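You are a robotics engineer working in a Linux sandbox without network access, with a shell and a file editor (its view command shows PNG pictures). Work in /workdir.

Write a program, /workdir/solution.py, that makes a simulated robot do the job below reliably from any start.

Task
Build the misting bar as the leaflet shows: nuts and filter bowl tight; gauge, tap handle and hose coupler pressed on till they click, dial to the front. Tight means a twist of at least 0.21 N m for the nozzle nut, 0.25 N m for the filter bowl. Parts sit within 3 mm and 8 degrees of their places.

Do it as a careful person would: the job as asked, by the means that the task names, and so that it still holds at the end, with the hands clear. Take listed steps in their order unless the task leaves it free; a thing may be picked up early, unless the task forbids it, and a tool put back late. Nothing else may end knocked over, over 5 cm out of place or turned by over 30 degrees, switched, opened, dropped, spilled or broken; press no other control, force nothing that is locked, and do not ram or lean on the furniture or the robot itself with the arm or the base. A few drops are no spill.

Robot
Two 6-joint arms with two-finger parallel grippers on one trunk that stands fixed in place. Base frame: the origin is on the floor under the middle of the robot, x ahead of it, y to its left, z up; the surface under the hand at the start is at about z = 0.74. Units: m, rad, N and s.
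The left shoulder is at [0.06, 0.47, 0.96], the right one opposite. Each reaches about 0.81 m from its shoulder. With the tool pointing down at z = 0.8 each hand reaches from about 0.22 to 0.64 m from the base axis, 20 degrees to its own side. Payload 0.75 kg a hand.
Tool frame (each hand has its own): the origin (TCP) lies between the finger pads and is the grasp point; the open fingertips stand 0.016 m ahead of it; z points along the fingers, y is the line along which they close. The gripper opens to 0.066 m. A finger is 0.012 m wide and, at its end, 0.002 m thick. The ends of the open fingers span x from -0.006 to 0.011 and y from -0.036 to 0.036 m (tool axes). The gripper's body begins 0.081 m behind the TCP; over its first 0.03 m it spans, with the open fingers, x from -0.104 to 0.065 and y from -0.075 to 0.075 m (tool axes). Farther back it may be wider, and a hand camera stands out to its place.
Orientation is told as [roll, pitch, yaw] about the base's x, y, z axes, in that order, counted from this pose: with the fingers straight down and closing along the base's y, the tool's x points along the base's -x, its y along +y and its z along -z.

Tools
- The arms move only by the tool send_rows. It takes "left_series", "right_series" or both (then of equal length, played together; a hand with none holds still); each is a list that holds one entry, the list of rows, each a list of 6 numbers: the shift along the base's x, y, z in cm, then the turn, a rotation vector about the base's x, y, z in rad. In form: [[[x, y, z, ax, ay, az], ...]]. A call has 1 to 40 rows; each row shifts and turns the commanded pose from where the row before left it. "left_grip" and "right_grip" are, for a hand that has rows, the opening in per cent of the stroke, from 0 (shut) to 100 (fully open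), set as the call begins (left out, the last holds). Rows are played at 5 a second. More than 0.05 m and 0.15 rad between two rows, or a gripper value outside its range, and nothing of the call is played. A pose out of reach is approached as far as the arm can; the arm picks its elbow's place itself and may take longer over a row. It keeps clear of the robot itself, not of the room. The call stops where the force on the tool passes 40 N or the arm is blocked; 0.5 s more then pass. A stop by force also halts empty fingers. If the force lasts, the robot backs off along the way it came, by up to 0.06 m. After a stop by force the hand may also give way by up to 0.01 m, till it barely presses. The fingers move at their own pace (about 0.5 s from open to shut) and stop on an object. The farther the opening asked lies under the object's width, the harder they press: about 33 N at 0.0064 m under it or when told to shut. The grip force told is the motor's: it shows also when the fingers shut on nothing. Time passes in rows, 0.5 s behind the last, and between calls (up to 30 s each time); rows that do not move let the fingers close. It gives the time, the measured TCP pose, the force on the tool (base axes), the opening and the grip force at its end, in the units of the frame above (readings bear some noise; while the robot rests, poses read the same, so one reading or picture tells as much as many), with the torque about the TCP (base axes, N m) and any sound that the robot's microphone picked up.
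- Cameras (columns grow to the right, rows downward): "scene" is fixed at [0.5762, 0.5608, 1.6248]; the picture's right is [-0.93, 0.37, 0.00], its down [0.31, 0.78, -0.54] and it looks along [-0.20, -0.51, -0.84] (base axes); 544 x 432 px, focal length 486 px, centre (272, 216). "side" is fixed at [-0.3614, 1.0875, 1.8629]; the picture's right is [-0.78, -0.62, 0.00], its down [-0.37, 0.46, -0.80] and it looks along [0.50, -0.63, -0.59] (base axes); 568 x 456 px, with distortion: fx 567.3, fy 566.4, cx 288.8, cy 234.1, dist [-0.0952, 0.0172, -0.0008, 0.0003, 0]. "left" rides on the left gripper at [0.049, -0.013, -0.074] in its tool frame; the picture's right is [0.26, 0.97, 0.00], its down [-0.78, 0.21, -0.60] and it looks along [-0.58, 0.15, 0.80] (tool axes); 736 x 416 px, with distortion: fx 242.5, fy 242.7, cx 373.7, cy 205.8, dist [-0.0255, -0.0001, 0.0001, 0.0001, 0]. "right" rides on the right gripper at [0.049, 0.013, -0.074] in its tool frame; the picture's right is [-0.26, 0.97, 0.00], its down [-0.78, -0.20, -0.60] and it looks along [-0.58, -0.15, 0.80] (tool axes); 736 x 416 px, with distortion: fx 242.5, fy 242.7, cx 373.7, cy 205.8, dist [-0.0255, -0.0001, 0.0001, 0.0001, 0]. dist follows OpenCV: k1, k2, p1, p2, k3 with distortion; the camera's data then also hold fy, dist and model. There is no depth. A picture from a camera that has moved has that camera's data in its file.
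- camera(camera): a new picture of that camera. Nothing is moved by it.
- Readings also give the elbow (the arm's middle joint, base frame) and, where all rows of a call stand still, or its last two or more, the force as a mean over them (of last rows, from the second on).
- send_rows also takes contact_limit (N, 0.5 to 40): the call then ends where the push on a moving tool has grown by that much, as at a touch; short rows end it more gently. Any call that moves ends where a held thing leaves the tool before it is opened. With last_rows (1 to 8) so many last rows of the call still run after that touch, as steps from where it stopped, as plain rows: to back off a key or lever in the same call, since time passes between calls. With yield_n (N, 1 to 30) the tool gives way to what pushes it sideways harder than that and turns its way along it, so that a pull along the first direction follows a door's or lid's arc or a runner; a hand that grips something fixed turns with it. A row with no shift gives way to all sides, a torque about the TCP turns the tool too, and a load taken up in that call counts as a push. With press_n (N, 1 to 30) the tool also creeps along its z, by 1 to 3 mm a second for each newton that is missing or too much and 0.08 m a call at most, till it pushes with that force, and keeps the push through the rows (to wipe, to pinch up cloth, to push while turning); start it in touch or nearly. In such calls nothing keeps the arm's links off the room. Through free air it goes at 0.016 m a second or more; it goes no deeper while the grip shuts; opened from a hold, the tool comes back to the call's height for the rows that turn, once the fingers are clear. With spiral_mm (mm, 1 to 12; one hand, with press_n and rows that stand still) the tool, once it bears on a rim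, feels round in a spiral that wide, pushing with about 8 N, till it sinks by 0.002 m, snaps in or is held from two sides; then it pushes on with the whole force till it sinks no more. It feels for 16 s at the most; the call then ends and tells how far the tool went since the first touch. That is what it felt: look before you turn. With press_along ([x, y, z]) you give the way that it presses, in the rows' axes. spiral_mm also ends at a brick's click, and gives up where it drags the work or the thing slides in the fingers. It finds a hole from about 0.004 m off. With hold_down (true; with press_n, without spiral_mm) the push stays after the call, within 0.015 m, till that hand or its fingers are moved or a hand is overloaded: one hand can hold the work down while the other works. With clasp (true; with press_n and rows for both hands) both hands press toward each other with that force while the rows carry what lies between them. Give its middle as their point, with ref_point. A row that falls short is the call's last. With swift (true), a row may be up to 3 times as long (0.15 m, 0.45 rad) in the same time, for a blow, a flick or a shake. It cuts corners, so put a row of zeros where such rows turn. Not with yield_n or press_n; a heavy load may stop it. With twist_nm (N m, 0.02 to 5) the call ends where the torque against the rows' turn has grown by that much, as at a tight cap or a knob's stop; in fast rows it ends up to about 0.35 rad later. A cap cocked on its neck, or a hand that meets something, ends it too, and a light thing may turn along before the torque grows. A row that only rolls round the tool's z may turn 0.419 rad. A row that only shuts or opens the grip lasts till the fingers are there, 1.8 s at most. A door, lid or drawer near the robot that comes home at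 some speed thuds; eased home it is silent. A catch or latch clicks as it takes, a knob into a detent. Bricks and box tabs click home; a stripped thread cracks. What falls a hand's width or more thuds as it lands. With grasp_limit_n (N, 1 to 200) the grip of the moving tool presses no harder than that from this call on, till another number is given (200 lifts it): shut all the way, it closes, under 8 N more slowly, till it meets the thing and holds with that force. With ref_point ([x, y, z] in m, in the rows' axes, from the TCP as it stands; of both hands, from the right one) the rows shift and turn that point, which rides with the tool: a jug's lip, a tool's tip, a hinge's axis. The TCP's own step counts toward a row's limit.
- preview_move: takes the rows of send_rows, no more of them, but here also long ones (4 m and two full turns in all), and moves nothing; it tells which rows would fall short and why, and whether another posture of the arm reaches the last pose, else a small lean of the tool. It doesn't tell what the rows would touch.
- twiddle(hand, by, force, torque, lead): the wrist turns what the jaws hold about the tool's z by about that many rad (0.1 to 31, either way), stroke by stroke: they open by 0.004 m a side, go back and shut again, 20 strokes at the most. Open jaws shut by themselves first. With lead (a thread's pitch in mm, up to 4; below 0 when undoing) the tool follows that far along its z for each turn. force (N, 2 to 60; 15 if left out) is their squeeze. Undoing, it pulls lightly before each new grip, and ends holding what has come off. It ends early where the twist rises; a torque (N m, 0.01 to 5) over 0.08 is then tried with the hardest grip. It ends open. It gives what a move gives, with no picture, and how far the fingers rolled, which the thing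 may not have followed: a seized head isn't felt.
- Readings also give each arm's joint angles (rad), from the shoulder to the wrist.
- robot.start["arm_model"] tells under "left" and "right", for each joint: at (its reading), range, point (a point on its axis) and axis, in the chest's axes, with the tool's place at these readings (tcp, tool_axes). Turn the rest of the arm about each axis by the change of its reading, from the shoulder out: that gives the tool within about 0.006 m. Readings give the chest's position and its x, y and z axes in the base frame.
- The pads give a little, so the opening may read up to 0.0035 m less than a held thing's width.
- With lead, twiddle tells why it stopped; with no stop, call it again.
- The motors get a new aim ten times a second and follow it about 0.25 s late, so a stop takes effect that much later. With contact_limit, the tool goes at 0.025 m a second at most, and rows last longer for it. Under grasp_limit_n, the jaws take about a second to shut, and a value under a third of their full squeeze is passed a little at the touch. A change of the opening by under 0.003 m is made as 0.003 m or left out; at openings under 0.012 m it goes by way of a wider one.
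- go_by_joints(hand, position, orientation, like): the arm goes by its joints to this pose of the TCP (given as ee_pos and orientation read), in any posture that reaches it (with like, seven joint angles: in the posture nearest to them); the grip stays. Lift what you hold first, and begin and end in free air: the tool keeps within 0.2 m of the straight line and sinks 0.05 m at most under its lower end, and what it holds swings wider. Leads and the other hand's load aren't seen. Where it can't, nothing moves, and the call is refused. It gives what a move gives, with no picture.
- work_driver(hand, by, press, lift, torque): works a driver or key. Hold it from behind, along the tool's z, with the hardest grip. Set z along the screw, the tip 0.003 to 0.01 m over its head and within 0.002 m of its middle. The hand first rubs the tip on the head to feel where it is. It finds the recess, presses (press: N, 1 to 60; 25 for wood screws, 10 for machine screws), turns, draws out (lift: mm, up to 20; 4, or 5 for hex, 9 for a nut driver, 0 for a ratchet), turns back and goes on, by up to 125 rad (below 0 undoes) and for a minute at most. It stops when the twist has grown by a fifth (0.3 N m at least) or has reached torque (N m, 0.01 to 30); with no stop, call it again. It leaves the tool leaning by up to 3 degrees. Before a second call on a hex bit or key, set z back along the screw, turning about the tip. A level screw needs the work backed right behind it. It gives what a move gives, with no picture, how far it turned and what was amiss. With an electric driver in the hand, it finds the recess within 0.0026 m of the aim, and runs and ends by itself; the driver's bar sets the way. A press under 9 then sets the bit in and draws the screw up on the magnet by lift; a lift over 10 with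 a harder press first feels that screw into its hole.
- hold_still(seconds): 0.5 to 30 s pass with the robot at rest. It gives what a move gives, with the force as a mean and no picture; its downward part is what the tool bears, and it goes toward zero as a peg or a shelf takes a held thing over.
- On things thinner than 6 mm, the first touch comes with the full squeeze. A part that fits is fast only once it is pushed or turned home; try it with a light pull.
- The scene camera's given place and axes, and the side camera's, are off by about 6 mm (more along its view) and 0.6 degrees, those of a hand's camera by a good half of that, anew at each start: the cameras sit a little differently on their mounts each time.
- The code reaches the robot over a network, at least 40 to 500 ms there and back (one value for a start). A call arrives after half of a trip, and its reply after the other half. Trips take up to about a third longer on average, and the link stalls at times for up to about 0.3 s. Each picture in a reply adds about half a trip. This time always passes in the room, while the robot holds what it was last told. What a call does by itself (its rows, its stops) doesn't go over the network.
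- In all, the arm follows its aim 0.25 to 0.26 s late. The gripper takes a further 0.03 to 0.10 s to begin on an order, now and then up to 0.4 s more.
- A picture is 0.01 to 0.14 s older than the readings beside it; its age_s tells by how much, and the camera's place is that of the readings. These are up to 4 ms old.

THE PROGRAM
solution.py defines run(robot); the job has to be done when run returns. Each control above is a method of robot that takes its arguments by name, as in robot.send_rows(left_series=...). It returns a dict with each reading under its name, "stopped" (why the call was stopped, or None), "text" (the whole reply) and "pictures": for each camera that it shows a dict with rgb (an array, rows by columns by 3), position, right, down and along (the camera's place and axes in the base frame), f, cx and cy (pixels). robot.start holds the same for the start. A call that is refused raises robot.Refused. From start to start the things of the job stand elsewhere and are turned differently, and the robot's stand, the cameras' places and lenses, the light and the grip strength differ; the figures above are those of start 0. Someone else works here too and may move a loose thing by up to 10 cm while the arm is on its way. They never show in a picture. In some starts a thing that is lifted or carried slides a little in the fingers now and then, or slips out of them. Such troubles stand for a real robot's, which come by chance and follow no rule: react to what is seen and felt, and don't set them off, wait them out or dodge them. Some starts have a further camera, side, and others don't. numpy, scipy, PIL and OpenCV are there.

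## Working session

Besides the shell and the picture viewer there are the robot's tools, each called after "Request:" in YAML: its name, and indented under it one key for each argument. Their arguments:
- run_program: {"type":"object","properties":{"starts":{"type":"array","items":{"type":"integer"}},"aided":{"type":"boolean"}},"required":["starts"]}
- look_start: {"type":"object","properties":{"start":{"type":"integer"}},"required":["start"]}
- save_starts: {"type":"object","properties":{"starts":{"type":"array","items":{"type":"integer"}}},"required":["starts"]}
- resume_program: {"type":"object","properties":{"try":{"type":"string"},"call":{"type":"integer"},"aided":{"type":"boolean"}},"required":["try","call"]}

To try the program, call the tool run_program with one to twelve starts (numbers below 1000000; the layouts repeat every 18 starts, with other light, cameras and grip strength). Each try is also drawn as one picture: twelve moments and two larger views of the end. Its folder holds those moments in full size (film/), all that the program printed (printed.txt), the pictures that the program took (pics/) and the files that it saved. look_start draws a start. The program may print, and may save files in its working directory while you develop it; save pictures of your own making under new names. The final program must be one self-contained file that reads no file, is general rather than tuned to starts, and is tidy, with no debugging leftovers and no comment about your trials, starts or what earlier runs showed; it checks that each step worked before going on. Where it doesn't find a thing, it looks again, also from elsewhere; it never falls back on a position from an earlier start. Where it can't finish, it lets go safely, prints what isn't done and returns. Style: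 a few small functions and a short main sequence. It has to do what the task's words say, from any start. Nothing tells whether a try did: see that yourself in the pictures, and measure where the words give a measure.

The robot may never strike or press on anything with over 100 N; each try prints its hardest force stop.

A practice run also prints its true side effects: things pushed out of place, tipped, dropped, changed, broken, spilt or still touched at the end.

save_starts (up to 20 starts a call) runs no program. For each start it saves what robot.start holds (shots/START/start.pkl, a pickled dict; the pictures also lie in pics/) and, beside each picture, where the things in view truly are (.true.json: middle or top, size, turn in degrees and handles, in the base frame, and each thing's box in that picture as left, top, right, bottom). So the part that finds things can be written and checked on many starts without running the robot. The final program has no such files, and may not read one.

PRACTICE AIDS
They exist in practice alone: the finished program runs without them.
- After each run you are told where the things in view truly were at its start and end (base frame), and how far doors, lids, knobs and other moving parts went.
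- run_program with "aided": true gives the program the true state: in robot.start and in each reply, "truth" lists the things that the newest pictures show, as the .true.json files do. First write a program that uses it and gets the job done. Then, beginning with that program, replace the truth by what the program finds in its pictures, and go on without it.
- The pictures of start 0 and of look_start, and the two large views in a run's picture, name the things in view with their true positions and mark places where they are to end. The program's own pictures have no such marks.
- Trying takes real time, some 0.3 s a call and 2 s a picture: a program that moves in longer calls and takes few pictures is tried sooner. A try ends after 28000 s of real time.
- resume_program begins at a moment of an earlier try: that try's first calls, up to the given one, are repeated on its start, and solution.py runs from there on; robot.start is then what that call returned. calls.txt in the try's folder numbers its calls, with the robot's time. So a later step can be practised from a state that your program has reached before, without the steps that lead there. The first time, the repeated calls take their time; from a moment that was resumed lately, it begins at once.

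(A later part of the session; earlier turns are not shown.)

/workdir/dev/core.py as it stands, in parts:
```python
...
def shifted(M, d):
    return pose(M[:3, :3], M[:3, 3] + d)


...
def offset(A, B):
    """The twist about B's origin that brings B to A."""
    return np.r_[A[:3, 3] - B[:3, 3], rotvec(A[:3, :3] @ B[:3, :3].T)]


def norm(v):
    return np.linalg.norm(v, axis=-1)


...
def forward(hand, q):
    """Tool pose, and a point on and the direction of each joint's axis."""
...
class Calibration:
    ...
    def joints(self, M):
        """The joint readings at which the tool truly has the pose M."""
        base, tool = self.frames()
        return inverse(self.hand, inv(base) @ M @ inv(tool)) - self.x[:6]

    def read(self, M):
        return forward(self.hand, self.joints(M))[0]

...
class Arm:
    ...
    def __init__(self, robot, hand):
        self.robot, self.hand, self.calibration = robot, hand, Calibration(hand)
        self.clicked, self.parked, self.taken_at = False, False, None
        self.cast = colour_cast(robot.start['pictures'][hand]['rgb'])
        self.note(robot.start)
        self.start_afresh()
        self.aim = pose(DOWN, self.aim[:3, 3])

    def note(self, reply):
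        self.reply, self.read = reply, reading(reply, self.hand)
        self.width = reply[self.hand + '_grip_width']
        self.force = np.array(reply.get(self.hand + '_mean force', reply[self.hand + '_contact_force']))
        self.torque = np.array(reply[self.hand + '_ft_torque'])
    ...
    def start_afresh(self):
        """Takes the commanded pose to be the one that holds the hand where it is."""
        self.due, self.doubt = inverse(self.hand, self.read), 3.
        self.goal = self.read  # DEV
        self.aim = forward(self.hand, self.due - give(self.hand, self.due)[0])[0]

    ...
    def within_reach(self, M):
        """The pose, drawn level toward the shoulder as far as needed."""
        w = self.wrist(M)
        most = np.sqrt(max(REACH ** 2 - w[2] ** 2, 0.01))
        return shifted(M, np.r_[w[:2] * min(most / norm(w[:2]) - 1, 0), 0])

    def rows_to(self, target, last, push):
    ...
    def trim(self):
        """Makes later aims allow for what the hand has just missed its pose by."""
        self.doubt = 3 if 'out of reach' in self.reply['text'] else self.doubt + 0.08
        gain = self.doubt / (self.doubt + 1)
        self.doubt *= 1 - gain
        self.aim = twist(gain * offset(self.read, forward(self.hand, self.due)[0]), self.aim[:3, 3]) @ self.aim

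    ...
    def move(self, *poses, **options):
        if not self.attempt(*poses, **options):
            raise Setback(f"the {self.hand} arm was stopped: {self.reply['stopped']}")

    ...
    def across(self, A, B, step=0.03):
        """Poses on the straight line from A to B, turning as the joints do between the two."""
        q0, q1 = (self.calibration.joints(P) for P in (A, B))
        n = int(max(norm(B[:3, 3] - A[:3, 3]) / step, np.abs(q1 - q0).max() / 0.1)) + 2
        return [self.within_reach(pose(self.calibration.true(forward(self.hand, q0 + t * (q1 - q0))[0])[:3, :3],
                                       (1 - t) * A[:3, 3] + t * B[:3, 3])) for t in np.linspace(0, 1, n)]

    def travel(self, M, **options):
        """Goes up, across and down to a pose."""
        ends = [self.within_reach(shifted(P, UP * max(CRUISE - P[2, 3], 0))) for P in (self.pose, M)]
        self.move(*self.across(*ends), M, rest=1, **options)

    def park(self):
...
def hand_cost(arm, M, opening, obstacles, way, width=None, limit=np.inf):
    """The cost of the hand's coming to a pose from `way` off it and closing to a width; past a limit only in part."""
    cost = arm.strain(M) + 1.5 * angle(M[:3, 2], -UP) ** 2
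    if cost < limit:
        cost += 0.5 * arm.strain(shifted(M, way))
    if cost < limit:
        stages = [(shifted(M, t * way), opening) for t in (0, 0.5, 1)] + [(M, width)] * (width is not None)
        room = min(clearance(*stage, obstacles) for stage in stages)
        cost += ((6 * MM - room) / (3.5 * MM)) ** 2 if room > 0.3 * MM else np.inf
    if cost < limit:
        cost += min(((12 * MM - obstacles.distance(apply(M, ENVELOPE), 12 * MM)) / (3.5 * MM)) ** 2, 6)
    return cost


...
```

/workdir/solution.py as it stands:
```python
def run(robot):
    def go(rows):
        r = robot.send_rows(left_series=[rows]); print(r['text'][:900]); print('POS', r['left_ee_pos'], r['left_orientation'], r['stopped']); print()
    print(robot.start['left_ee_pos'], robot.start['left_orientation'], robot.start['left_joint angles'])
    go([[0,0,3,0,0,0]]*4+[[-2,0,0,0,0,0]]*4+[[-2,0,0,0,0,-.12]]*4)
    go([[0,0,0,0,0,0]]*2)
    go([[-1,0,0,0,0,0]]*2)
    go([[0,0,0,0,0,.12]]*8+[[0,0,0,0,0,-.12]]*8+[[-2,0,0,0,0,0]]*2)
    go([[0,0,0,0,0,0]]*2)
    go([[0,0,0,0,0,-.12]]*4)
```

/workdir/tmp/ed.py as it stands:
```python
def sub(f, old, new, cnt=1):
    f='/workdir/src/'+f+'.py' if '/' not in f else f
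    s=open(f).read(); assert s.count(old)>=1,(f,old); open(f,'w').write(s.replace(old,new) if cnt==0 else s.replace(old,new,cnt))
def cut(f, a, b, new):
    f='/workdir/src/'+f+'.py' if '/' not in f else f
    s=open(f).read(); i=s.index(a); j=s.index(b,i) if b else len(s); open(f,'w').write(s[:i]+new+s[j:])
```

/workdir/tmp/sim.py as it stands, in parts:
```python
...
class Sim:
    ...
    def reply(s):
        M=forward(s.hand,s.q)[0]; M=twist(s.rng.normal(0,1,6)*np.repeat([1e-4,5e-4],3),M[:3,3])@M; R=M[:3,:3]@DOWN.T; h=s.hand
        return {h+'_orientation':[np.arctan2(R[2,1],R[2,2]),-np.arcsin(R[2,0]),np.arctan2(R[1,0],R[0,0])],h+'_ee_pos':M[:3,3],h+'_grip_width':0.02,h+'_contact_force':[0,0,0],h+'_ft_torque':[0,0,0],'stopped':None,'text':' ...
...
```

```bash
cd /workdir/tmp; python - <<'E'
from ed import *
sub('f_move','''        most = np.sqrt(max(REACH ** 2 - w[2] ** 2, 0.01))
        return shifted(M, np.r_[w[:2] * min(most / norm(w[:2]) - 1, 0), 0])
''','''        most = np.sqrt(max(REACH ** 2 - w[2] ** 2, 0.01)) - 0.01 * MM
        return shifted(M, np.r_[w[:2] * min(most / norm(w[:2]) - 1, 0), 0])

    def raised(self, M):
        return self.within_reach(shifted(M, UP * max(CRUISE - M[2, 3], 0)))

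    def can_rise(self, M):
        """Whether the joints' ranges let the hand go up from a pose without turning."""
        q, high = self.calibration.joints(M), self.calibration.joints(self.raised(M))
        return np.abs(high - q).max() < np.pi and np.minimum(high - JOINT_LOW, JOINT_HIGH - high).min() > -0.04
''')
sub('f_move','''        ends = [self.within_reach(shifted(P, UP * max(CRUISE - P[2, 3], 0))) for P in (self.pose, M)]
        self.move(*self.across(*ends), M, rest=1, **options)
''','''        self.move(*self.across(self.raised(self.pose), self.raised(M)), M, rest=1, **options)
''')
sub('f_move','''        self.doubt = 3 if 'out of reach' in self.reply['text'] else self.doubt + 0.08
''','''        self.doubt += 0.08
''')
sub('f_move','''                self.start_afresh()
                return False
''','''                self.start_afresh()
                return False
            if 'out of reach' in self.reply['text']:
                miss = offset(self.read, forward(self.hand, self.due)[0])
                self.start_afresh()
                return norm(miss[:3]) < 0.01 and norm(miss[3:]) < 0.15
''')
sub('f_move','''was stopped: {self.reply['stopped']}")''','''was stopped: {self.reply['stopped'] or 'out of reach'}")''')
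sub('g_plan','''(3.5 * MM)) ** 2 if room > 0.3 * MM else np.inf
''','''(3.5 * MM)) ** 2 if room > 0.3 * MM and arm.can_rise(M) else np.inf
''')
E
cd ..; grep -B6 -A6 -h "out of reach" runs/031_start83/trace.txt | cut -c1-150 | head -42
```

```text
454 l 3 p8 e [-0.8 -1.2 -0.7] [3 1 -17] z 63.5 w 28.1 F [1.9 -1.4 12.0] T [-0.03 0.18 0.09] 
455 l 3 p8 e [-0.8 -1.2 -0.6] [2 1 -25] z 63.4 w 28.1 F [-2.1 2.2 5.6] T [-0.11 -0.04 0.24] 
456 l 3 p8 e [-0.9 -1.6 -0.7] [1 -1 -33] z 63.5 w 28.1 F [-2.4 2.5 5.2] T [-0.08 -0.07 0.27] 
457 l 3 p8 e [-1.1 -1.5 -0.5] [-1 -4 -43] z 63.3 w 28.1 F [-3.1 2.1 7.6] T [0.05 0.12 0.34] 
458 l 3 p8 e [-1.0 -1.2 -0.2] [1 -3 -50] z 63.0 w 28.1 F [1.5 -0.9 12.4] T [0.08 0.10 0.43] 
458 ##    turned 0.34 0.43 drag [1.0 1.2] pull [-1.7 -0.4]
459 l 2  e [-0.9 -1.1 -0.3] [1 -3 -47] z 63.1 w 46.4 F [-0.4 0.2 0.5] T [0.04 0.01 0.00] left hand out of reach, approached as far as the arm can: row
460 l 4  e [-0.2 0.5 1.0] [18 21 -50] z 92.1 w 46.4 F [1.7 -0.3 -1.4] T [-0.05 -0.06 0.00] 
461    look bar 0.86 245 [-1.4 0.1] [3.5] cam 0.92
461    fit nozzle nut share 0.79 gain 0.60 good 0.71 [0.2 -0.2 -4.2] [-1 -9 0]
461    fit nozzle nut share 0.78 gain 0.61 good 0.71 [0.2 -0.2 0.4] [-3 -8 -0]
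461 ##    sighted 0.79 True [0.2 -0.2 0.0 -0.9 -9.2 0.0] z [51.2]
461 ## == STEP 11 nozzle nut real 1143 cpu 124
--
572 l 1 p8 e [0.0 -0.4 0.3] [3 -1 -5] z 62.5 w 28.1 F [0.2 1.0 5.5] T [-0.13 0.00 -0.02] 
573 l 3 p8 e [-0.3 -0.7 0.5] [10 4 -32] z 62.3 w 28.1 F [6.5 -7.7 3.0] T [0.13 0.18 0.33] 
574 l 3 p8 e [-0.8 -0.4 0.5] [13 3 -45] z 62.3 w 28.1 F [6.5 -7.7 2.3] T [-0.01 -0.08 0.35] 
575 l 3 p8 e [-1.1 -0.4 0.6] [17 1 -51] z 62.2 w 28.1 F [6.8 -7.9 2.2] T [-0.02 0.07 0.43] 
576 l 4 p8 e [-0.9 -0.4 0.7] [16 -3 -60] z 62.1 w 28.1 F [4.4 -4.7 1.7] T [-0.11 -0.13 0.49] 
576 ##    turned 0.25 0.49 drag [0.9 0.4] pull [-1.6 -2.4]
577 l 2  e [-0.9 -0.3 0.6] [18 -3 -60] z 62.2 w 46.4 F [-0.9 1.1 -1.0] T [-0.04 -0.03 0.00] left hand out of reach, approached as far as the arm can: 
578 l 4  e [-0.1 1.5 2.2] [10 -4 -61] z 90.0 w 46.4 F [1.3 -1.6 -1.9] T [-0.02 -0.06 0.02] 
579    look bar 0.72 428 [-1.2 0.1] [4.3] cam 0.78
579    fit nozzle nut share 0.74 gain 0.63 good 0.78 [0.5 0.4 -5.0] [-0 -16 -0]
579    fit nozzle nut share 0.76 gain 0.62 good 0.77 [0.5 0.5 -0.4] [-0 -15 -0]
579 ##    sighted 0.76 True [0.5 0.5 -0.4 -0.3 -14.8 -0.0] z [50.4]
579 ## == STEP 12 sealing ring real 1329 cpu 130
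--
756 r 1 p8 e [0.4 -0.8 -1.5] [-3 -2 2] z 93.0 w 44.1 F [1.3 0.9 12.2] T [-0.15 0.31 0.16] 
757 r 3 p8 e [0.5 -1.0 -1.5] [-7 8 -14] z 93.0 w 44.1 F [8.6 7.3 5.2] T [-0.09 0.36 0.21] 
758 r 3 p8 e [0.5 -1.1 -1.4] [-8 8 -30] z 92.9 w 44.1 F [7.7 5.8 4.8] T [-0.07 0.29 0.35] 
759 r 3 p8 e [0.2 -1.7 -1.1] [-6 18 -48] z 92.6 w 43.7 F [7.7 6.4 4.4] T [0.02 0.26 0.57] 
760 r 4 p8 e [0.3 -2.0 -1.0] [-2 28 -61] z 92.5 w 43.7 F [9.6 7.4 3.3] T [0.07 0.30 0.74] 
760 ##    turned 0.25 0.74 drag [-0.3 2.0] pull [-0.8 -1.2]
761 r 2  e [0.7 -2.5 -1.1] [-3 28 -62] z 92.6 w 60.8 F [0.5 0.5 -0.5] T [0.05 -0.05 -0.01] right hand out of reach, approached as far as the arm can: 
762 r 4  e [1.9 0.3 5.0] [-9 29 -62] z 117.5 w 60.8 F [0.2 -0.8 -2.7] T [0.04 -0.03 -0.02] 
763    look bar 0.95 236 [-1.3 -0.5] [3.0] cam 0.97
763    fit filter bowl share 0.55 gain 0.51 good 0.90 [-0.1 0.3 -3.5] [13 -0 -0]
763    fit filter bowl share 0.58 gain 0.55 good 0.92 [0.5 1.2 -0.1] [23 -16 0]
763 ##    sighted 0.58 True [0.5 1.2 -0.1 22.8 -15.7 0.0] z [51.4]
763 ## == STEP 15 gauge real 1583 cpu 142
```

```bash
cd /workdir && cp final_v2.py solution.py && python mk.py final && wc -l solution.py && diff <(cat src_v3/*) <(cat src/*) | head -300
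```

```text
1878 lines
unused [] long []
1878 solution.py
330,332c330,335
< PALM = np.r_[block(-104, 65, -75, 75, -81, -140, (9, 8, 2)), block(35, 72, -38, 38, -62, -81, (3, 5, 1)),
<              block(-45, 45, -45, 45, -185, -240, (2, 2, 2))] * MM
< BEHIND = Shape(box((250, 190, 55), (190, 300, 125), GREY)
---
> WRIST = block(-45, 45, -45, 45, -185, -240, (2, 2, 2))
> PALM = np.r_[block(-33, 33, -76, 76, -72, -92, (5, 11, 2)), block(-106, -33, -27, 27, -81, -135, (5, 4, 2)),
>              block(33, 68, -27, 27, -64, -92, (3, 5, 2)), block(-35, 35, -40, 40, -110, -160, (3, 3, 2)), WRIST] * MM
> ENVELOPE = np.r_[block(-104, 65, -75, 75, -81, -140, (9, 8, 2)),
>                  block(35, 72, -38, 38, -62, -81, (3, 5, 1)), WRIST] * MM
> BEHIND = Shape(box((250, 190, 30), (190, 300, 80), GREY) + box((270, 210, 55), (160, 260, 130), GREY)
997c1000
<         body = apply(inv(self.calibration.frames()[0]) @ M, PALM)
---
>         body = apply(inv(self.calibration.frames()[0]) @ M, ENVELOPE)
1005c1008
<         most = np.sqrt(max(REACH ** 2 - w[2] ** 2, 0.01))
---
>         most = np.sqrt(max(REACH ** 2 - w[2] ** 2, 0.01)) - 0.01 * MM
1007a1011,1018
>     def raised(self, M):
>         return self.within_reach(shifted(M, UP * max(CRUISE - M[2, 3], 0)))
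> 
>     def can_rise(self, M):
>         """Whether the joints' ranges let the hand go up from a pose without turning."""
>         q, high = self.calibration.joints(M), self.calibration.joints(self.raised(M))
>         return np.abs(high - q).max() < np.pi and np.minimum(high - JOINT_LOW, JOINT_HIGH - high).min() > -0.04
> 
1028c1039
<         self.doubt = 3 if 'out of reach' in self.reply['text'] else self.doubt + 0.08
---
>         self.doubt += 0.08
1048a1060,1063
>             if 'out of reach' in self.reply['text']:
>                 miss = offset(self.read, forward(self.hand, self.due)[0])
>                 self.start_afresh()
>                 return norm(miss[:3]) < 0.01 and norm(miss[3:]) < 0.15
1055c1070
<             raise Setback(f"the {self.hand} arm was stopped: {self.reply['stopped']}")
---
>             raise Setback(f"the {self.hand} arm was stopped: {self.reply['stopped'] or 'out of reach'}")
1095,1096c1110
<         ends = [self.within_reach(shifted(P, UP * max(CRUISE - P[2, 3], 0))) for P in (self.pose, M)]
<         self.move(*self.across(*ends), M, rest=1, **options)
---
>         self.move(*self.across(self.raised(self.pose), self.raised(M)), M, rest=1, **options)
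1140c1154,1156
<         cost += ((6 * MM - room) / (3.5 * MM)) ** 2 if room > 0.3 * MM else np.inf
---
>         cost += ((6 * MM - room) / (3.5 * MM)) ** 2 if room > 0.3 * MM and arm.can_rise(M) else np.inf
>     if cost < limit:
>         cost += min(((12 * MM - obstacles.distance(apply(M, ENVELOPE), 12 * MM)) / (3.5 * MM)) ** 2, 6)
1202c1218
<     body = np.concatenate(both_fingers(np.r_[FINGER_TIP, FINGER_ROOT], arm.width) + [PALM, load])
---
>     body = np.concatenate(both_fingers(np.r_[FINGER_TIP, FINGER_ROOT], arm.width) + [ENVELOPE, load])
1222c1238,1240
<     """The ways to push a part over the ground, each as (price of where it gets, fingertips' start, their way)."""
---
>     """The ways to push a part over the ground, each as (price of where it gets, fingertips' start, their way).
> 
>     One that stands on its head is pushed high up, to lay it down."""
1224c1242,1244
<     least, point = min(things.distance(hull), 0) - MM, np.r_[part.middle[:2], hull[:, 2].min() + 9 * MM]
---
>     height = hull[:, 2].max() - 2 * MM if part.pose[2, 2] < -0.9 else hull[:, 2].min() + 9 * MM
>     least, point = min(things.distance(hull), 0) - MM, np.r_[part.middle[:2], height]
>     homeward = unit(min((-arm.wrist(pinching(point, 0)) for arm in arms), key=norm))
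1230,1232c1250,1252
<         price = min([cost for cost, _ in takes.values()] + [30]) - 200 * length
<         for gap in (7 * MM, 13 * MM) if length else ():
<             yield price, point - way * (((point - hull) @ way).max() + gap), way * (gap + length)
---
>         price = min([cost for cost, _ in takes.values()] + [30]) - 200 * length * (1 + way @ homeward)
>         for gap in (7 * MM, 13 * MM, 22 * MM) if length else ():
>             yield price + 100 * gap, point - way * (((point - hull) @ way).max() + gap), way * (gap + length)
1238,1239c1258,1261
<     for price, start, way in pushes(arms, part, obstacles):
<         for arm, lean, yaw in product(arms, both_ways(LEANS[:4]), np.arange(12) * np.pi / 6):
---
>     for price, start, way in sorted(pushes(arms, part, obstacles), key=lambda push: push[0]):
>         if price > best[0]:
>             break
>         for arm, lean, yaw in product(arms, both_ways(LEANS[:7]), np.arange(24) * np.pi / 12):
```

```bash
cd /workdir && sed -n 985,1135p solution.py; python mk.py dev "range(10)" go c=-0.7 s=60
```

```text
    def pose(self):
        return self.calibration.true(self.read)

    def wrist(self, M):
        """The wrist's place from the shoulder, in the bench's axes."""
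        return M[:3, 3] - HAND * M[:3, 2] - apply(self.calibration.frames()[0], shoulder(self.hand))

    def strain(self, M):
        """How awkward a tool pose is for the arm; infinite where it cannot take it."""
        q, reach = self.calibration.joints(M), norm(self.wrist(M))
        room = np.minimum(q - JOINT_LOW, JOINT_HIGH - q).min()
        if reach > REACH or room < 0:
            return np.inf
        body = apply(inv(self.calibration.frames()[0]) @ M, ENVELOPE)
        if ((body[:, 0] < TRUNK_FRONT) & (body[:, 2] < TRUNK_TOP)).any():
            return np.inf
        return (max(reach - 0.56, 0) / 0.03) ** 2 + (max(0.3 - room, 0) / 0.2) ** 2 + 0.3 * q[3] ** 2 + 0.05 * q[5] ** 2

    def within_reach(self, M):
        """The pose, drawn level toward the shoulder as far as needed."""
        w = self.wrist(M)
        most = np.sqrt(max(REACH ** 2 - w[2] ** 2, 0.01)) - 0.01 * MM
        return shifted(M, np.r_[w[:2] * min(most / norm(w[:2]) - 1, 0), 0])

    def raised(self, M):
        return self.within_reach(shifted(M, UP * max(CRUISE - M[2, 3], 0)))

    def can_rise(self, M):
        """Whether the joints' ranges let the hand go up from a pose without turning."""
        q, high = self.calibration.joints(M), self.calibration.joints(self.raised(M))
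        return np.abs(high - q).max() < np.pi and np.minimum(high - JOINT_LOW, JOINT_HIGH - high).min() > -0.04

    def rows_to(self, target, last, push):
        """Rows to a pose as the robot reads it, allowing for the joints' sag and friction."""
        start, rows = forward(self.hand, self.due)[0], []
        way = [start] + between(start, target, 0.035, 0.125)
        if last and norm(offset(way[-1], way[-2])[:3]) > 12 * MM:
            way[-1:-1] = [twist(offset(way[-1], way[-2]) * t, way[-2][:3, 3]) @ way[-2] for t in (0.55, 0.85)]
        for M in way[1:]:
            q = inverse(self.hand, M)
            (sag, play), lead = give(self.hand, q), push * bearing(self.hand, q)
            self.due, trail = q, np.clip((q - self.due + 0.4 * lead) / (0.15 * play), -1, 1)
            aim = forward(self.hand, q - sag + trail * play + lead)[0]
            for step in between(self.aim, aim, 0.049, 0.148):
                d = offset(step, self.aim).round(4)
                self.aim = twist(d, self.aim[:3, 3]) @ self.aim
                rows.append([float(v) for v in np.r_[(d[:3] * 100).round(2), d[3:]]])
        return rows

    def trim(self):
        """Makes later aims allow for what the hand has just missed its pose by."""
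        self.doubt += 0.08
        gain = self.doubt / (self.doubt + 1)
        self.doubt *= 1 - gain
        self.aim = twist(gain * offset(self.read, forward(self.hand, self.due)[0]), self.aim[:3, 3]) @ self.aim

    def attempt(self, *poses, opening=None, rest=0, push=0, **options):
        """Goes through the poses, pushing down with so many newtons; tells whether it was not stopped."""
        self.due, self.parked = inverse(self.hand, self.read), False
        rows = joined(self.rows_to(self.calibration.read(M), M is poses[-1], push) for M in poses) + [[0.] * 6] * rest
        if opening is not None:
            options[self.hand + '_grip'] = float(np.clip(opening / STROKE * 100, 0, 100))
        for first in range(0, len(rows), 40):
            try:
                self.note(self.robot.send_rows(**{self.hand + '_series': [rows[first:first + 40]]}, **options))
            except self.robot.Refused as refusal:
                self.start_afresh()
                raise Setback(f'a move of the {self.hand} arm was refused: {refusal}')
            if self.reply['stopped'] or 'now the measured one' in self.reply['text']:
                self.start_afresh()
                return False
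            if 'out of reach' in self.reply['text']:
                miss = offset(self.read, forward(self.hand, self.due)[0])
                self.start_afresh()
                return norm(miss[:3]) < 0.01 and norm(miss[3:]) < 0.15
        if poses and not push and self.force[2] < 4:
            self.trim()
        return True

    def move(self, *poses, **options):
        if not self.attempt(*poses, **options):
            raise Setback(f"the {self.hand} arm was stopped: {self.reply['stopped'] or 'out of reach'}")

    def error(self, M, point=PINCH):
        now = self.pose
        return np.r_[apply(M, point) - apply(now, point), rotvec(M[:3, :3] @ now[:3, :3].T)]

    def settle(self, M, within=1.2 * MM, tries=4):
        """Goes to a pose in free air, again and again till the hand is there."""
        for _ in range(tries):
            self.move(M)
            d = self.error(M)
            if (norm(d[:3] * [1, 1, 0.4]) < within and norm(d[3:]) < 0.02) or self.force[2] > 9:
                break
        if norm(d[:3] * [1, 1, 0.6]) > 6 * MM:
            raise Setback(f'the {self.hand} hand does not get to its place')

    def sink(self, M, depth, step=3 * MM):
        """Goes down from a pose in steps till the hand meets something; returns the way that is left."""
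        lowest = apply(M, PINCH)[2] - depth
        for down in np.r_[np.linspace(0, depth, int(depth / step) + 2)[1:], depth + MM, depth + 2 * MM]:
            self.move(shifted(M, -UP * down), rest=2)
            lag = -self.error(shifted(M, -UP * down))[2]
            if self.force[2] > 7 or lag > 6 * MM or (self.force[2] > 4 and lag > 1.5 * MM):
                break
            if apply(self.pose, PINCH)[2] < lowest + 0.9 * MM:
                break
        return apply(self.pose, PINCH)[2] - lowest

    def rise(self, height):
        self.move(self.within_reach(shifted(self.pose, UP * height)), rest=1)

    def across(self, A, B, step=0.03):
        """Poses on the straight line from A to B, turning as the joints do between the two."""
        q0, q1 = (self.calibration.joints(P) for P in (A, B))
        n = int(max(norm(B[:3, 3] - A[:3, 3]) / step, np.abs(q1 - q0).max() / 0.1)) + 2
        return [self.within_reach(pose(self.calibration.true(forward(self.hand, q0 + t * (q1 - q0))[0])[:3, :3],
                                       (1 - t) * A[:3, 3] + t * B[:3, 3])) for t in np.linspace(0, 1, n)]

    def travel(self, M, **options):
        """Goes up, across and down to a pose."""
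        self.move(*self.across(self.raised(self.pose), self.raised(M)), M, rest=1, **options)

    def park(self):
        if not self.parked:
            self.travel(self.calibration.true(pose(DOWN, [0.31, 0.55 * SIDE[self.hand], 1.03])), opening=STROKE)
            self.parked = True

    def grip(self, opening):
        self.move(opening=opening, rest=2)

    def picture(self):
        picture = self.robot.camera(camera=self.hand)['pictures'][self.hand]
        return dict(picture, rgb=picture['rgb'] / self.cast)

    def view(self, picture, read, opening):
        """A picture of the hand's camera as a view from where the calibration puts it."""
        view = View(picture, self.calibration.camera(read)[0])
        view.hide_fingers(self.calibration.mount, opening)
        return view

    def viewpoint(self, point, heading, tilt):
        """The tool pose that has a point in clear view, from a heading and with a forward tilt."""
        R = rz(heading * SIDE[self.hand]) @ ry(-tilt) @ DOWN
        sight = unit(np.array([-0.24, 0.08 * SIDE[self.hand], 0.96]))
        return self.within_reach(pose(R, point - R @ (sight * 0.27 + self.calibration.mount[:3, 3])))


# ---------------------------------------------------------------- choosing grasps

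def clearance(M, opening, obstacles):
2008 lines
```

Request:
run_program:
  starts: [1012,1013,1016,1014]

```text
start 1012: the program ran to its end; ended at 1174 s after 601 calls; force stops 0; side effects: none; picture: runs/043_start1012/film.png
truly, at the start (base frame, m): misting manifold middle [0.445, -0.03, 0.78], turned -90.0 degrees; tip strainer middle [0.31, 0.409, 0.762], turned 147.0 degrees; misting nozzle middle [0.269, 0.406, 0.76], turned 122.0 degrees; tip strainer middle [0.296, 0.283, 0.762], turned -10.0 degrees; misting nozzle middle [0.276, 0.359, 0.76], turned 93.0 degrees; tip strainer middle [0.296, 0.33, 0.762], turned -10.0 degrees; misting nozzle middle [0.535, 0.313, 0.76], turned -36.0 degrees; tip strainer middle [0.329, 0.223, 0.762], turned 79.0 degrees; misting nozzle middle [0.536, 0.203, 0.76], turned -18.0 degrees; sealing ring middle [0.415, -0.33, 0.759], turned -90.0 degrees; filter screen middle [0.454, -0.396, 0.775], turned -80.0 degrees; nozzle nut middle [0.273, 0.212, 0.761], turned 58.0 degrees; nozzle nut middle [0.38, 0.372, 0.761], turned -90.0 degrees; nozzle nut middle [0.44, 0.372, 0.761], turned -90.0 degrees; nozzle nut middle [0.5, 0.372, 0.761], turned -90.0 degrees; filter bowl middle [0.318, -0.261, 0.776], turned -177.0 degrees
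truly, at the end (base frame, m): misting manifold middle [0.444, -0.03, 0.78], turned -90.0 degrees; tip strainer middle [0.443, 0.124, 0.803], turned 29.0 degrees; misting nozzle middle [0.443, 0.183, 0.823], turned 147.0 degrees; tip strainer middle [0.444, 0.008, 0.803], turned -166.0 degrees; misting nozzle middle [0.444, 0.124, 0.823], turned 136.0 degrees; tip strainer middle [0.444, 0.182, 0.803], turned -26.0 degrees; misting nozzle middle [0.445, 0.066, 0.823], turned -21.0 degrees; tip strainer middle [0.444, 0.066, 0.803], turned 154.0 degrees; misting nozzle middle [0.444, 0.008, 0.823], turned 143.0 degrees; sealing ring middle [0.415, -0.33, 0.759], turned -90.0 degrees; filter screen middle [0.454, -0.396, 0.775], turned -80.0 degrees; nozzle nut middle [0.273, 0.212, 0.761], turned 58.0 degrees; nozzle nut middle [0.38, 0.372, 0.761], turned -90.0 degrees; nozzle nut middle [0.444, 0.182, 0.811], turned -61.0 degrees; nozzle nut middle [0.444, 0.124, 0.811], turned 134.0 degrees; filter bowl middle [0.318, -0.261, 0.776], turned -177.0 degrees
the left arm was stopped: dropped on purpose
the left arm was stopped: dropped on purpose
the tip strainer did not stay as it was set down
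the left arm was stopped: dropped on purpose
the left arm was stopped: dropped on purpose
the left arm was stopped: stopped in row 21 (left hand): the held thing left the tool; the commanded pose is now the measured one
the left arm was stopped: dropped on purpose
the left arm was stopped: dropped on purpose
the left arm was stopped: dropped on purpose
the left arm was stopped: dropped on purpose
the left arm was stopped: dropped on purpose

start 1013: the program ran to its end; ended at 916 s after 480 calls; force stops 0; side effects: none; picture: runs/043_start1013/film.png
truly, at the start (base frame, m): misting manifold middle [0.445, 0.02, 0.78], turned -90.0 degrees; tip strainer middle [0.531, 0.357, 0.762], turned 106.0 degrees; misting nozzle middle [0.264, 0.417, 0.76], turned 94.0 degrees; tip strainer middle [0.46, 0.413, 0.762], turned 178.0 degrees; misting nozzle middle [0.286, 0.272, 0.76], turned 85.0 degrees; tip strainer middle [0.44, 0.305, 0.765], turned -90.0 degrees; misting nozzle middle [0.279, 0.334, 0.76], turned -73.0 degrees; tip strainer middle [0.5, 0.305, 0.765], turned -90.0 degrees; misting nozzle middle [0.527, 0.399, 0.76], turned -139.0 degrees; sealing ring middle [0.415, -0.28, 0.759], turned -90.0 degrees; filter screen middle [0.446, -0.46, 0.767], turned -138.0 degrees; nozzle nut middle [0.332, 0.272, 0.761], turned 127.0 degrees; nozzle nut middle [0.319, 0.396, 0.761], turned 129.0 degrees; nozzle nut middle [0.463, 0.457, 0.761], turned 60.0 degrees; nozzle nut middle [0.535, 0.444, 0.761], turned -72.0 degrees; filter bowl middle [0.527, -0.237, 0.776], turned -84.0 degrees
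truly, at the end (base frame, m): misting manifold middle [0.444, 0.02, 0.78], turned -90.0 degrees; misting nozzle middle [0.444, 0.116, 0.823], turned 124.0 degrees; tip strainer middle [0.443, 0.232, 0.803], turned 163.0 degrees; misting nozzle middle [0.443, 0.174, 0.823], turned -143.0 degrees; misting nozzle middle [0.443, 0.232, 0.823], turned -2.0 degrees; tip strainer middle [0.444, 0.116, 0.803], turned -120.0 degrees; misting nozzle middle [0.445, 0.058, 0.823], turned -169.0 degrees; sealing ring middle [0.415, -0.28, 0.759], turned -90.0 degrees; filter screen middle [0.446, -0.46, 0.767], turned -138.0 degrees; nozzle nut middle [0.332, 0.272, 0.761], turned 127.0 degrees; nozzle nut middle [0.319, 0.396, 0.761], turned 129.0 degrees; nozzle nut middle [0.444, 0.232, 0.811], turned 147.0 degrees; nozzle nut middle [0.444, 0.174, 0.811], turned 169.0 degrees; filter bowl middle [0.527, -0.237, 0.776], turned -84.0 degrees; pressure gauge middle [0.415, -0.365, 0.783], turned -90.0 degrees; tap handle middle [0.33, -0.27, 0.76], turned -82.0 degrees
the left arm was stopped: dropped on purpose
the left arm was stopped: dropped on purpose
the left arm was stopped: dropped on purpose
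the left arm was stopped: dropped on purpose
the left arm was stopped: dropped on purpose
the left arm was stopped: dropped on purpose

start 1016: the program ran to its end; ended at 1081 s after 526 calls; force stops 0; side effects: none; picture: runs/043_start1016/film.png
truly, at the start (base frame, m): misting manifold middle [0.495, 0.07, 0.78], turned -90.0 degrees; tip strainer middle [0.328, 0.378, 0.756], turned 70.0 degrees; misting nozzle middle [0.437, 0.459, 0.76], turned 144.0 degrees; tip strainer middle [0.402, 0.385, 0.762], turned -56.0 degrees; misting nozzle middle [0.501, 0.388, 0.76], turned 144.0 degrees; tip strainer middle [0.305, 0.387, 0.762], turned 101.0 degrees; misting nozzle middle [0.425, 0.504, 0.76], turned -97.0 degrees; tip strainer middle [0.308, 0.462, 0.762], turned 58.0 degrees; misting nozzle middle [0.59, 0.38, 0.76], turned -4.0 degrees; sealing ring middle [0.465, -0.23, 0.759], turned -90.0 degrees; filter screen middle [0.573, -0.353, 0.775], turned -91.0 degrees; nozzle nut middle [0.315, 0.509, 0.761], turned 109.0 degrees; nozzle nut middle [0.499, 0.468, 0.761], turned -148.0 degrees; nozzle nut middle [0.405, 0.301, 0.761], turned 1.0 degrees; nozzle nut middle [0.55, 0.472, 0.761], turned -90.0 degrees; filter bowl middle [0.555, -0.23, 0.776], turned -90.0 degrees
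truly, at the end (base frame, m): misting manifold middle [0.494, 0.071, 0.78], turned -90.0 degrees; tip strainer middle [0.494, 0.108, 0.803], turned -53.0 degrees; misting nozzle middle [0.494, 0.166, 0.823], turned 99.0 degrees; tip strainer middle [0.494, 0.166, 0.803], turned 36.0 degrees; misting nozzle middle [0.493, 0.225, 0.823], turned -98.0 degrees; tip strainer middle [0.493, 0.282, 0.803], turned 86.0 degrees; misting nozzle middle [0.493, 0.282, 0.823], turned -83.0 degrees; tip strainer middle [0.492, 0.225, 0.803], turned 102.0 degrees; misting nozzle middle [0.494, 0.108, 0.823], turned -49.0 degrees; sealing ring middle [0.465, -0.23, 0.759], turned -90.0 degrees; filter screen middle [0.573, -0.353, 0.775], turned -91.0 degrees; nozzle nut middle [0.314, 0.509, 0.761], turned 109.0 degrees; nozzle nut middle [0.493, 0.225, 0.811], turned -119.0 degrees; nozzle nut middle [0.405, 0.301, 0.761], turned 1.0 degrees; nozzle nut middle [0.493, 0.283, 0.811], turned -105.0 degrees; filter bowl middle [0.555, -0.23, 0.776], turned -90.0 degrees
the left arm was stopped: dropped on purpose
the left arm was stopped: dropped on purpose
the left arm was stopped: dropped on purpose
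the left arm was stopped: dropped on purpose
the left arm was stopped: dropped on purpose
the left arm was stopped: dropped on purpose
the left arm was stopped: dropped on purpose

start 1014: the program ran to its end; ended at 1052 s after 542 calls; force stops 0; side effects: none; picture: runs/043_start1014/film.png
truly, at the start (base frame, m): misting manifold middle [0.495, -0.03, 0.78], turned -90.0 degrees; tip strainer middle [0.325, 0.332, 0.762], turned 145.0 degrees; misting nozzle middle [0.315, 0.394, 0.76], turned -162.0 degrees; tip strainer middle [0.395, 0.218, 0.756], turned -45.0 degrees; misting nozzle middle [0.582, 0.257, 0.76], turned 30.0 degrees; tip strainer middle [0.363, 0.225, 0.762], turned 171.0 degrees; misting nozzle middle [0.434, 0.405, 0.76], turned -99.0 degrees; tip strainer middle [0.306, 0.233, 0.762], turned 100.0 degrees; misting nozzle middle [0.565, 0.209, 0.76], turned 174.0 degrees; sealing ring middle [0.465, -0.33, 0.759], turned -90.0 degrees; filter screen middle [0.505, -0.41, 0.775], turned 175.0 degrees; nozzle nut middle [0.399, 0.355, 0.761], turned 14.0 degrees; nozzle nut middle [0.509, 0.368, 0.761], turned -158.0 degrees; nozzle nut middle [0.343, 0.284, 0.761], turned -81.0 degrees; nozzle nut middle [0.588, 0.383, 0.761], turned 60.0 degrees; filter bowl middle [0.555, -0.33, 0.776], turned -90.0 degrees
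truly, at the end (base frame, m): misting manifold middle [0.494, -0.03, 0.78], turned -90.0 degrees; tip strainer middle [0.494, 0.008, 0.803], turned 76.0 degrees; misting nozzle middle [0.494, 0.182, 0.823], turned -148.0 degrees; tip strainer middle [0.494, 0.066, 0.803], turned -50.0 degrees; misting nozzle middle [0.494, 0.008, 0.823], turned 61.0 degrees; tip strainer middle [0.493, 0.125, 0.803], turned -41.0 degrees; misting nozzle middle [0.494, 0.066, 0.823], turned -129.0 degrees; tip strainer middle [0.494, 0.182, 0.803], turned -14.0 degrees; misting nozzle middle [0.493, 0.125, 0.823], turned -127.0 degrees; sealing ring middle [0.465, -0.33, 0.759], turned -90.0 degrees; filter screen middle [0.505, -0.41, 0.775], turned 175.0 degrees; nozzle nut middle [0.399, 0.355, 0.761], turned 14.0 degrees; nozzle nut middle [0.493, 0.182, 0.811], turned 173.0 degrees; nozzle nut middle [0.343, 0.284, 0.761], turned -81.0 degrees; nozzle nut middle [0.494, 0.124, 0.811], turned 90.0 degrees; filter bowl middle [0.555, -0.33, 0.776], turned -90.0 degrees
the left arm was stopped: dropped on purpose
the tip strainer is not where it was seen
the left arm was stopped: stopped in row 5 (left hand): the held thing left the tool; the commanded pose is now the measured one
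the left arm was stopped: dropped on purpose
the left arm was stopped: dropped on purpose
the left arm was stopped: dropped on purpose
the left arm was stopped: stopped in row 4 (left hand): the held thing left the tool; the commanded pose is now the measured one
the left arm was stopped: dropped on purpose
the left arm was stopped: dropped on purpose
```

```bash
cd /workdir && python mk.py final && cp solution.py final_v3.py && rm -rf src_v4 && cp -r src src_v4 && grep -n -i -E "DEV|debug|truth|open\(|pickle|json" solution.py; python -c "import ast;ast.parse(open('solution.py').read())"
```

```text
1878 lines
unused [] long []
610:    """The information matrix of a pose known to within these deviations."""
```

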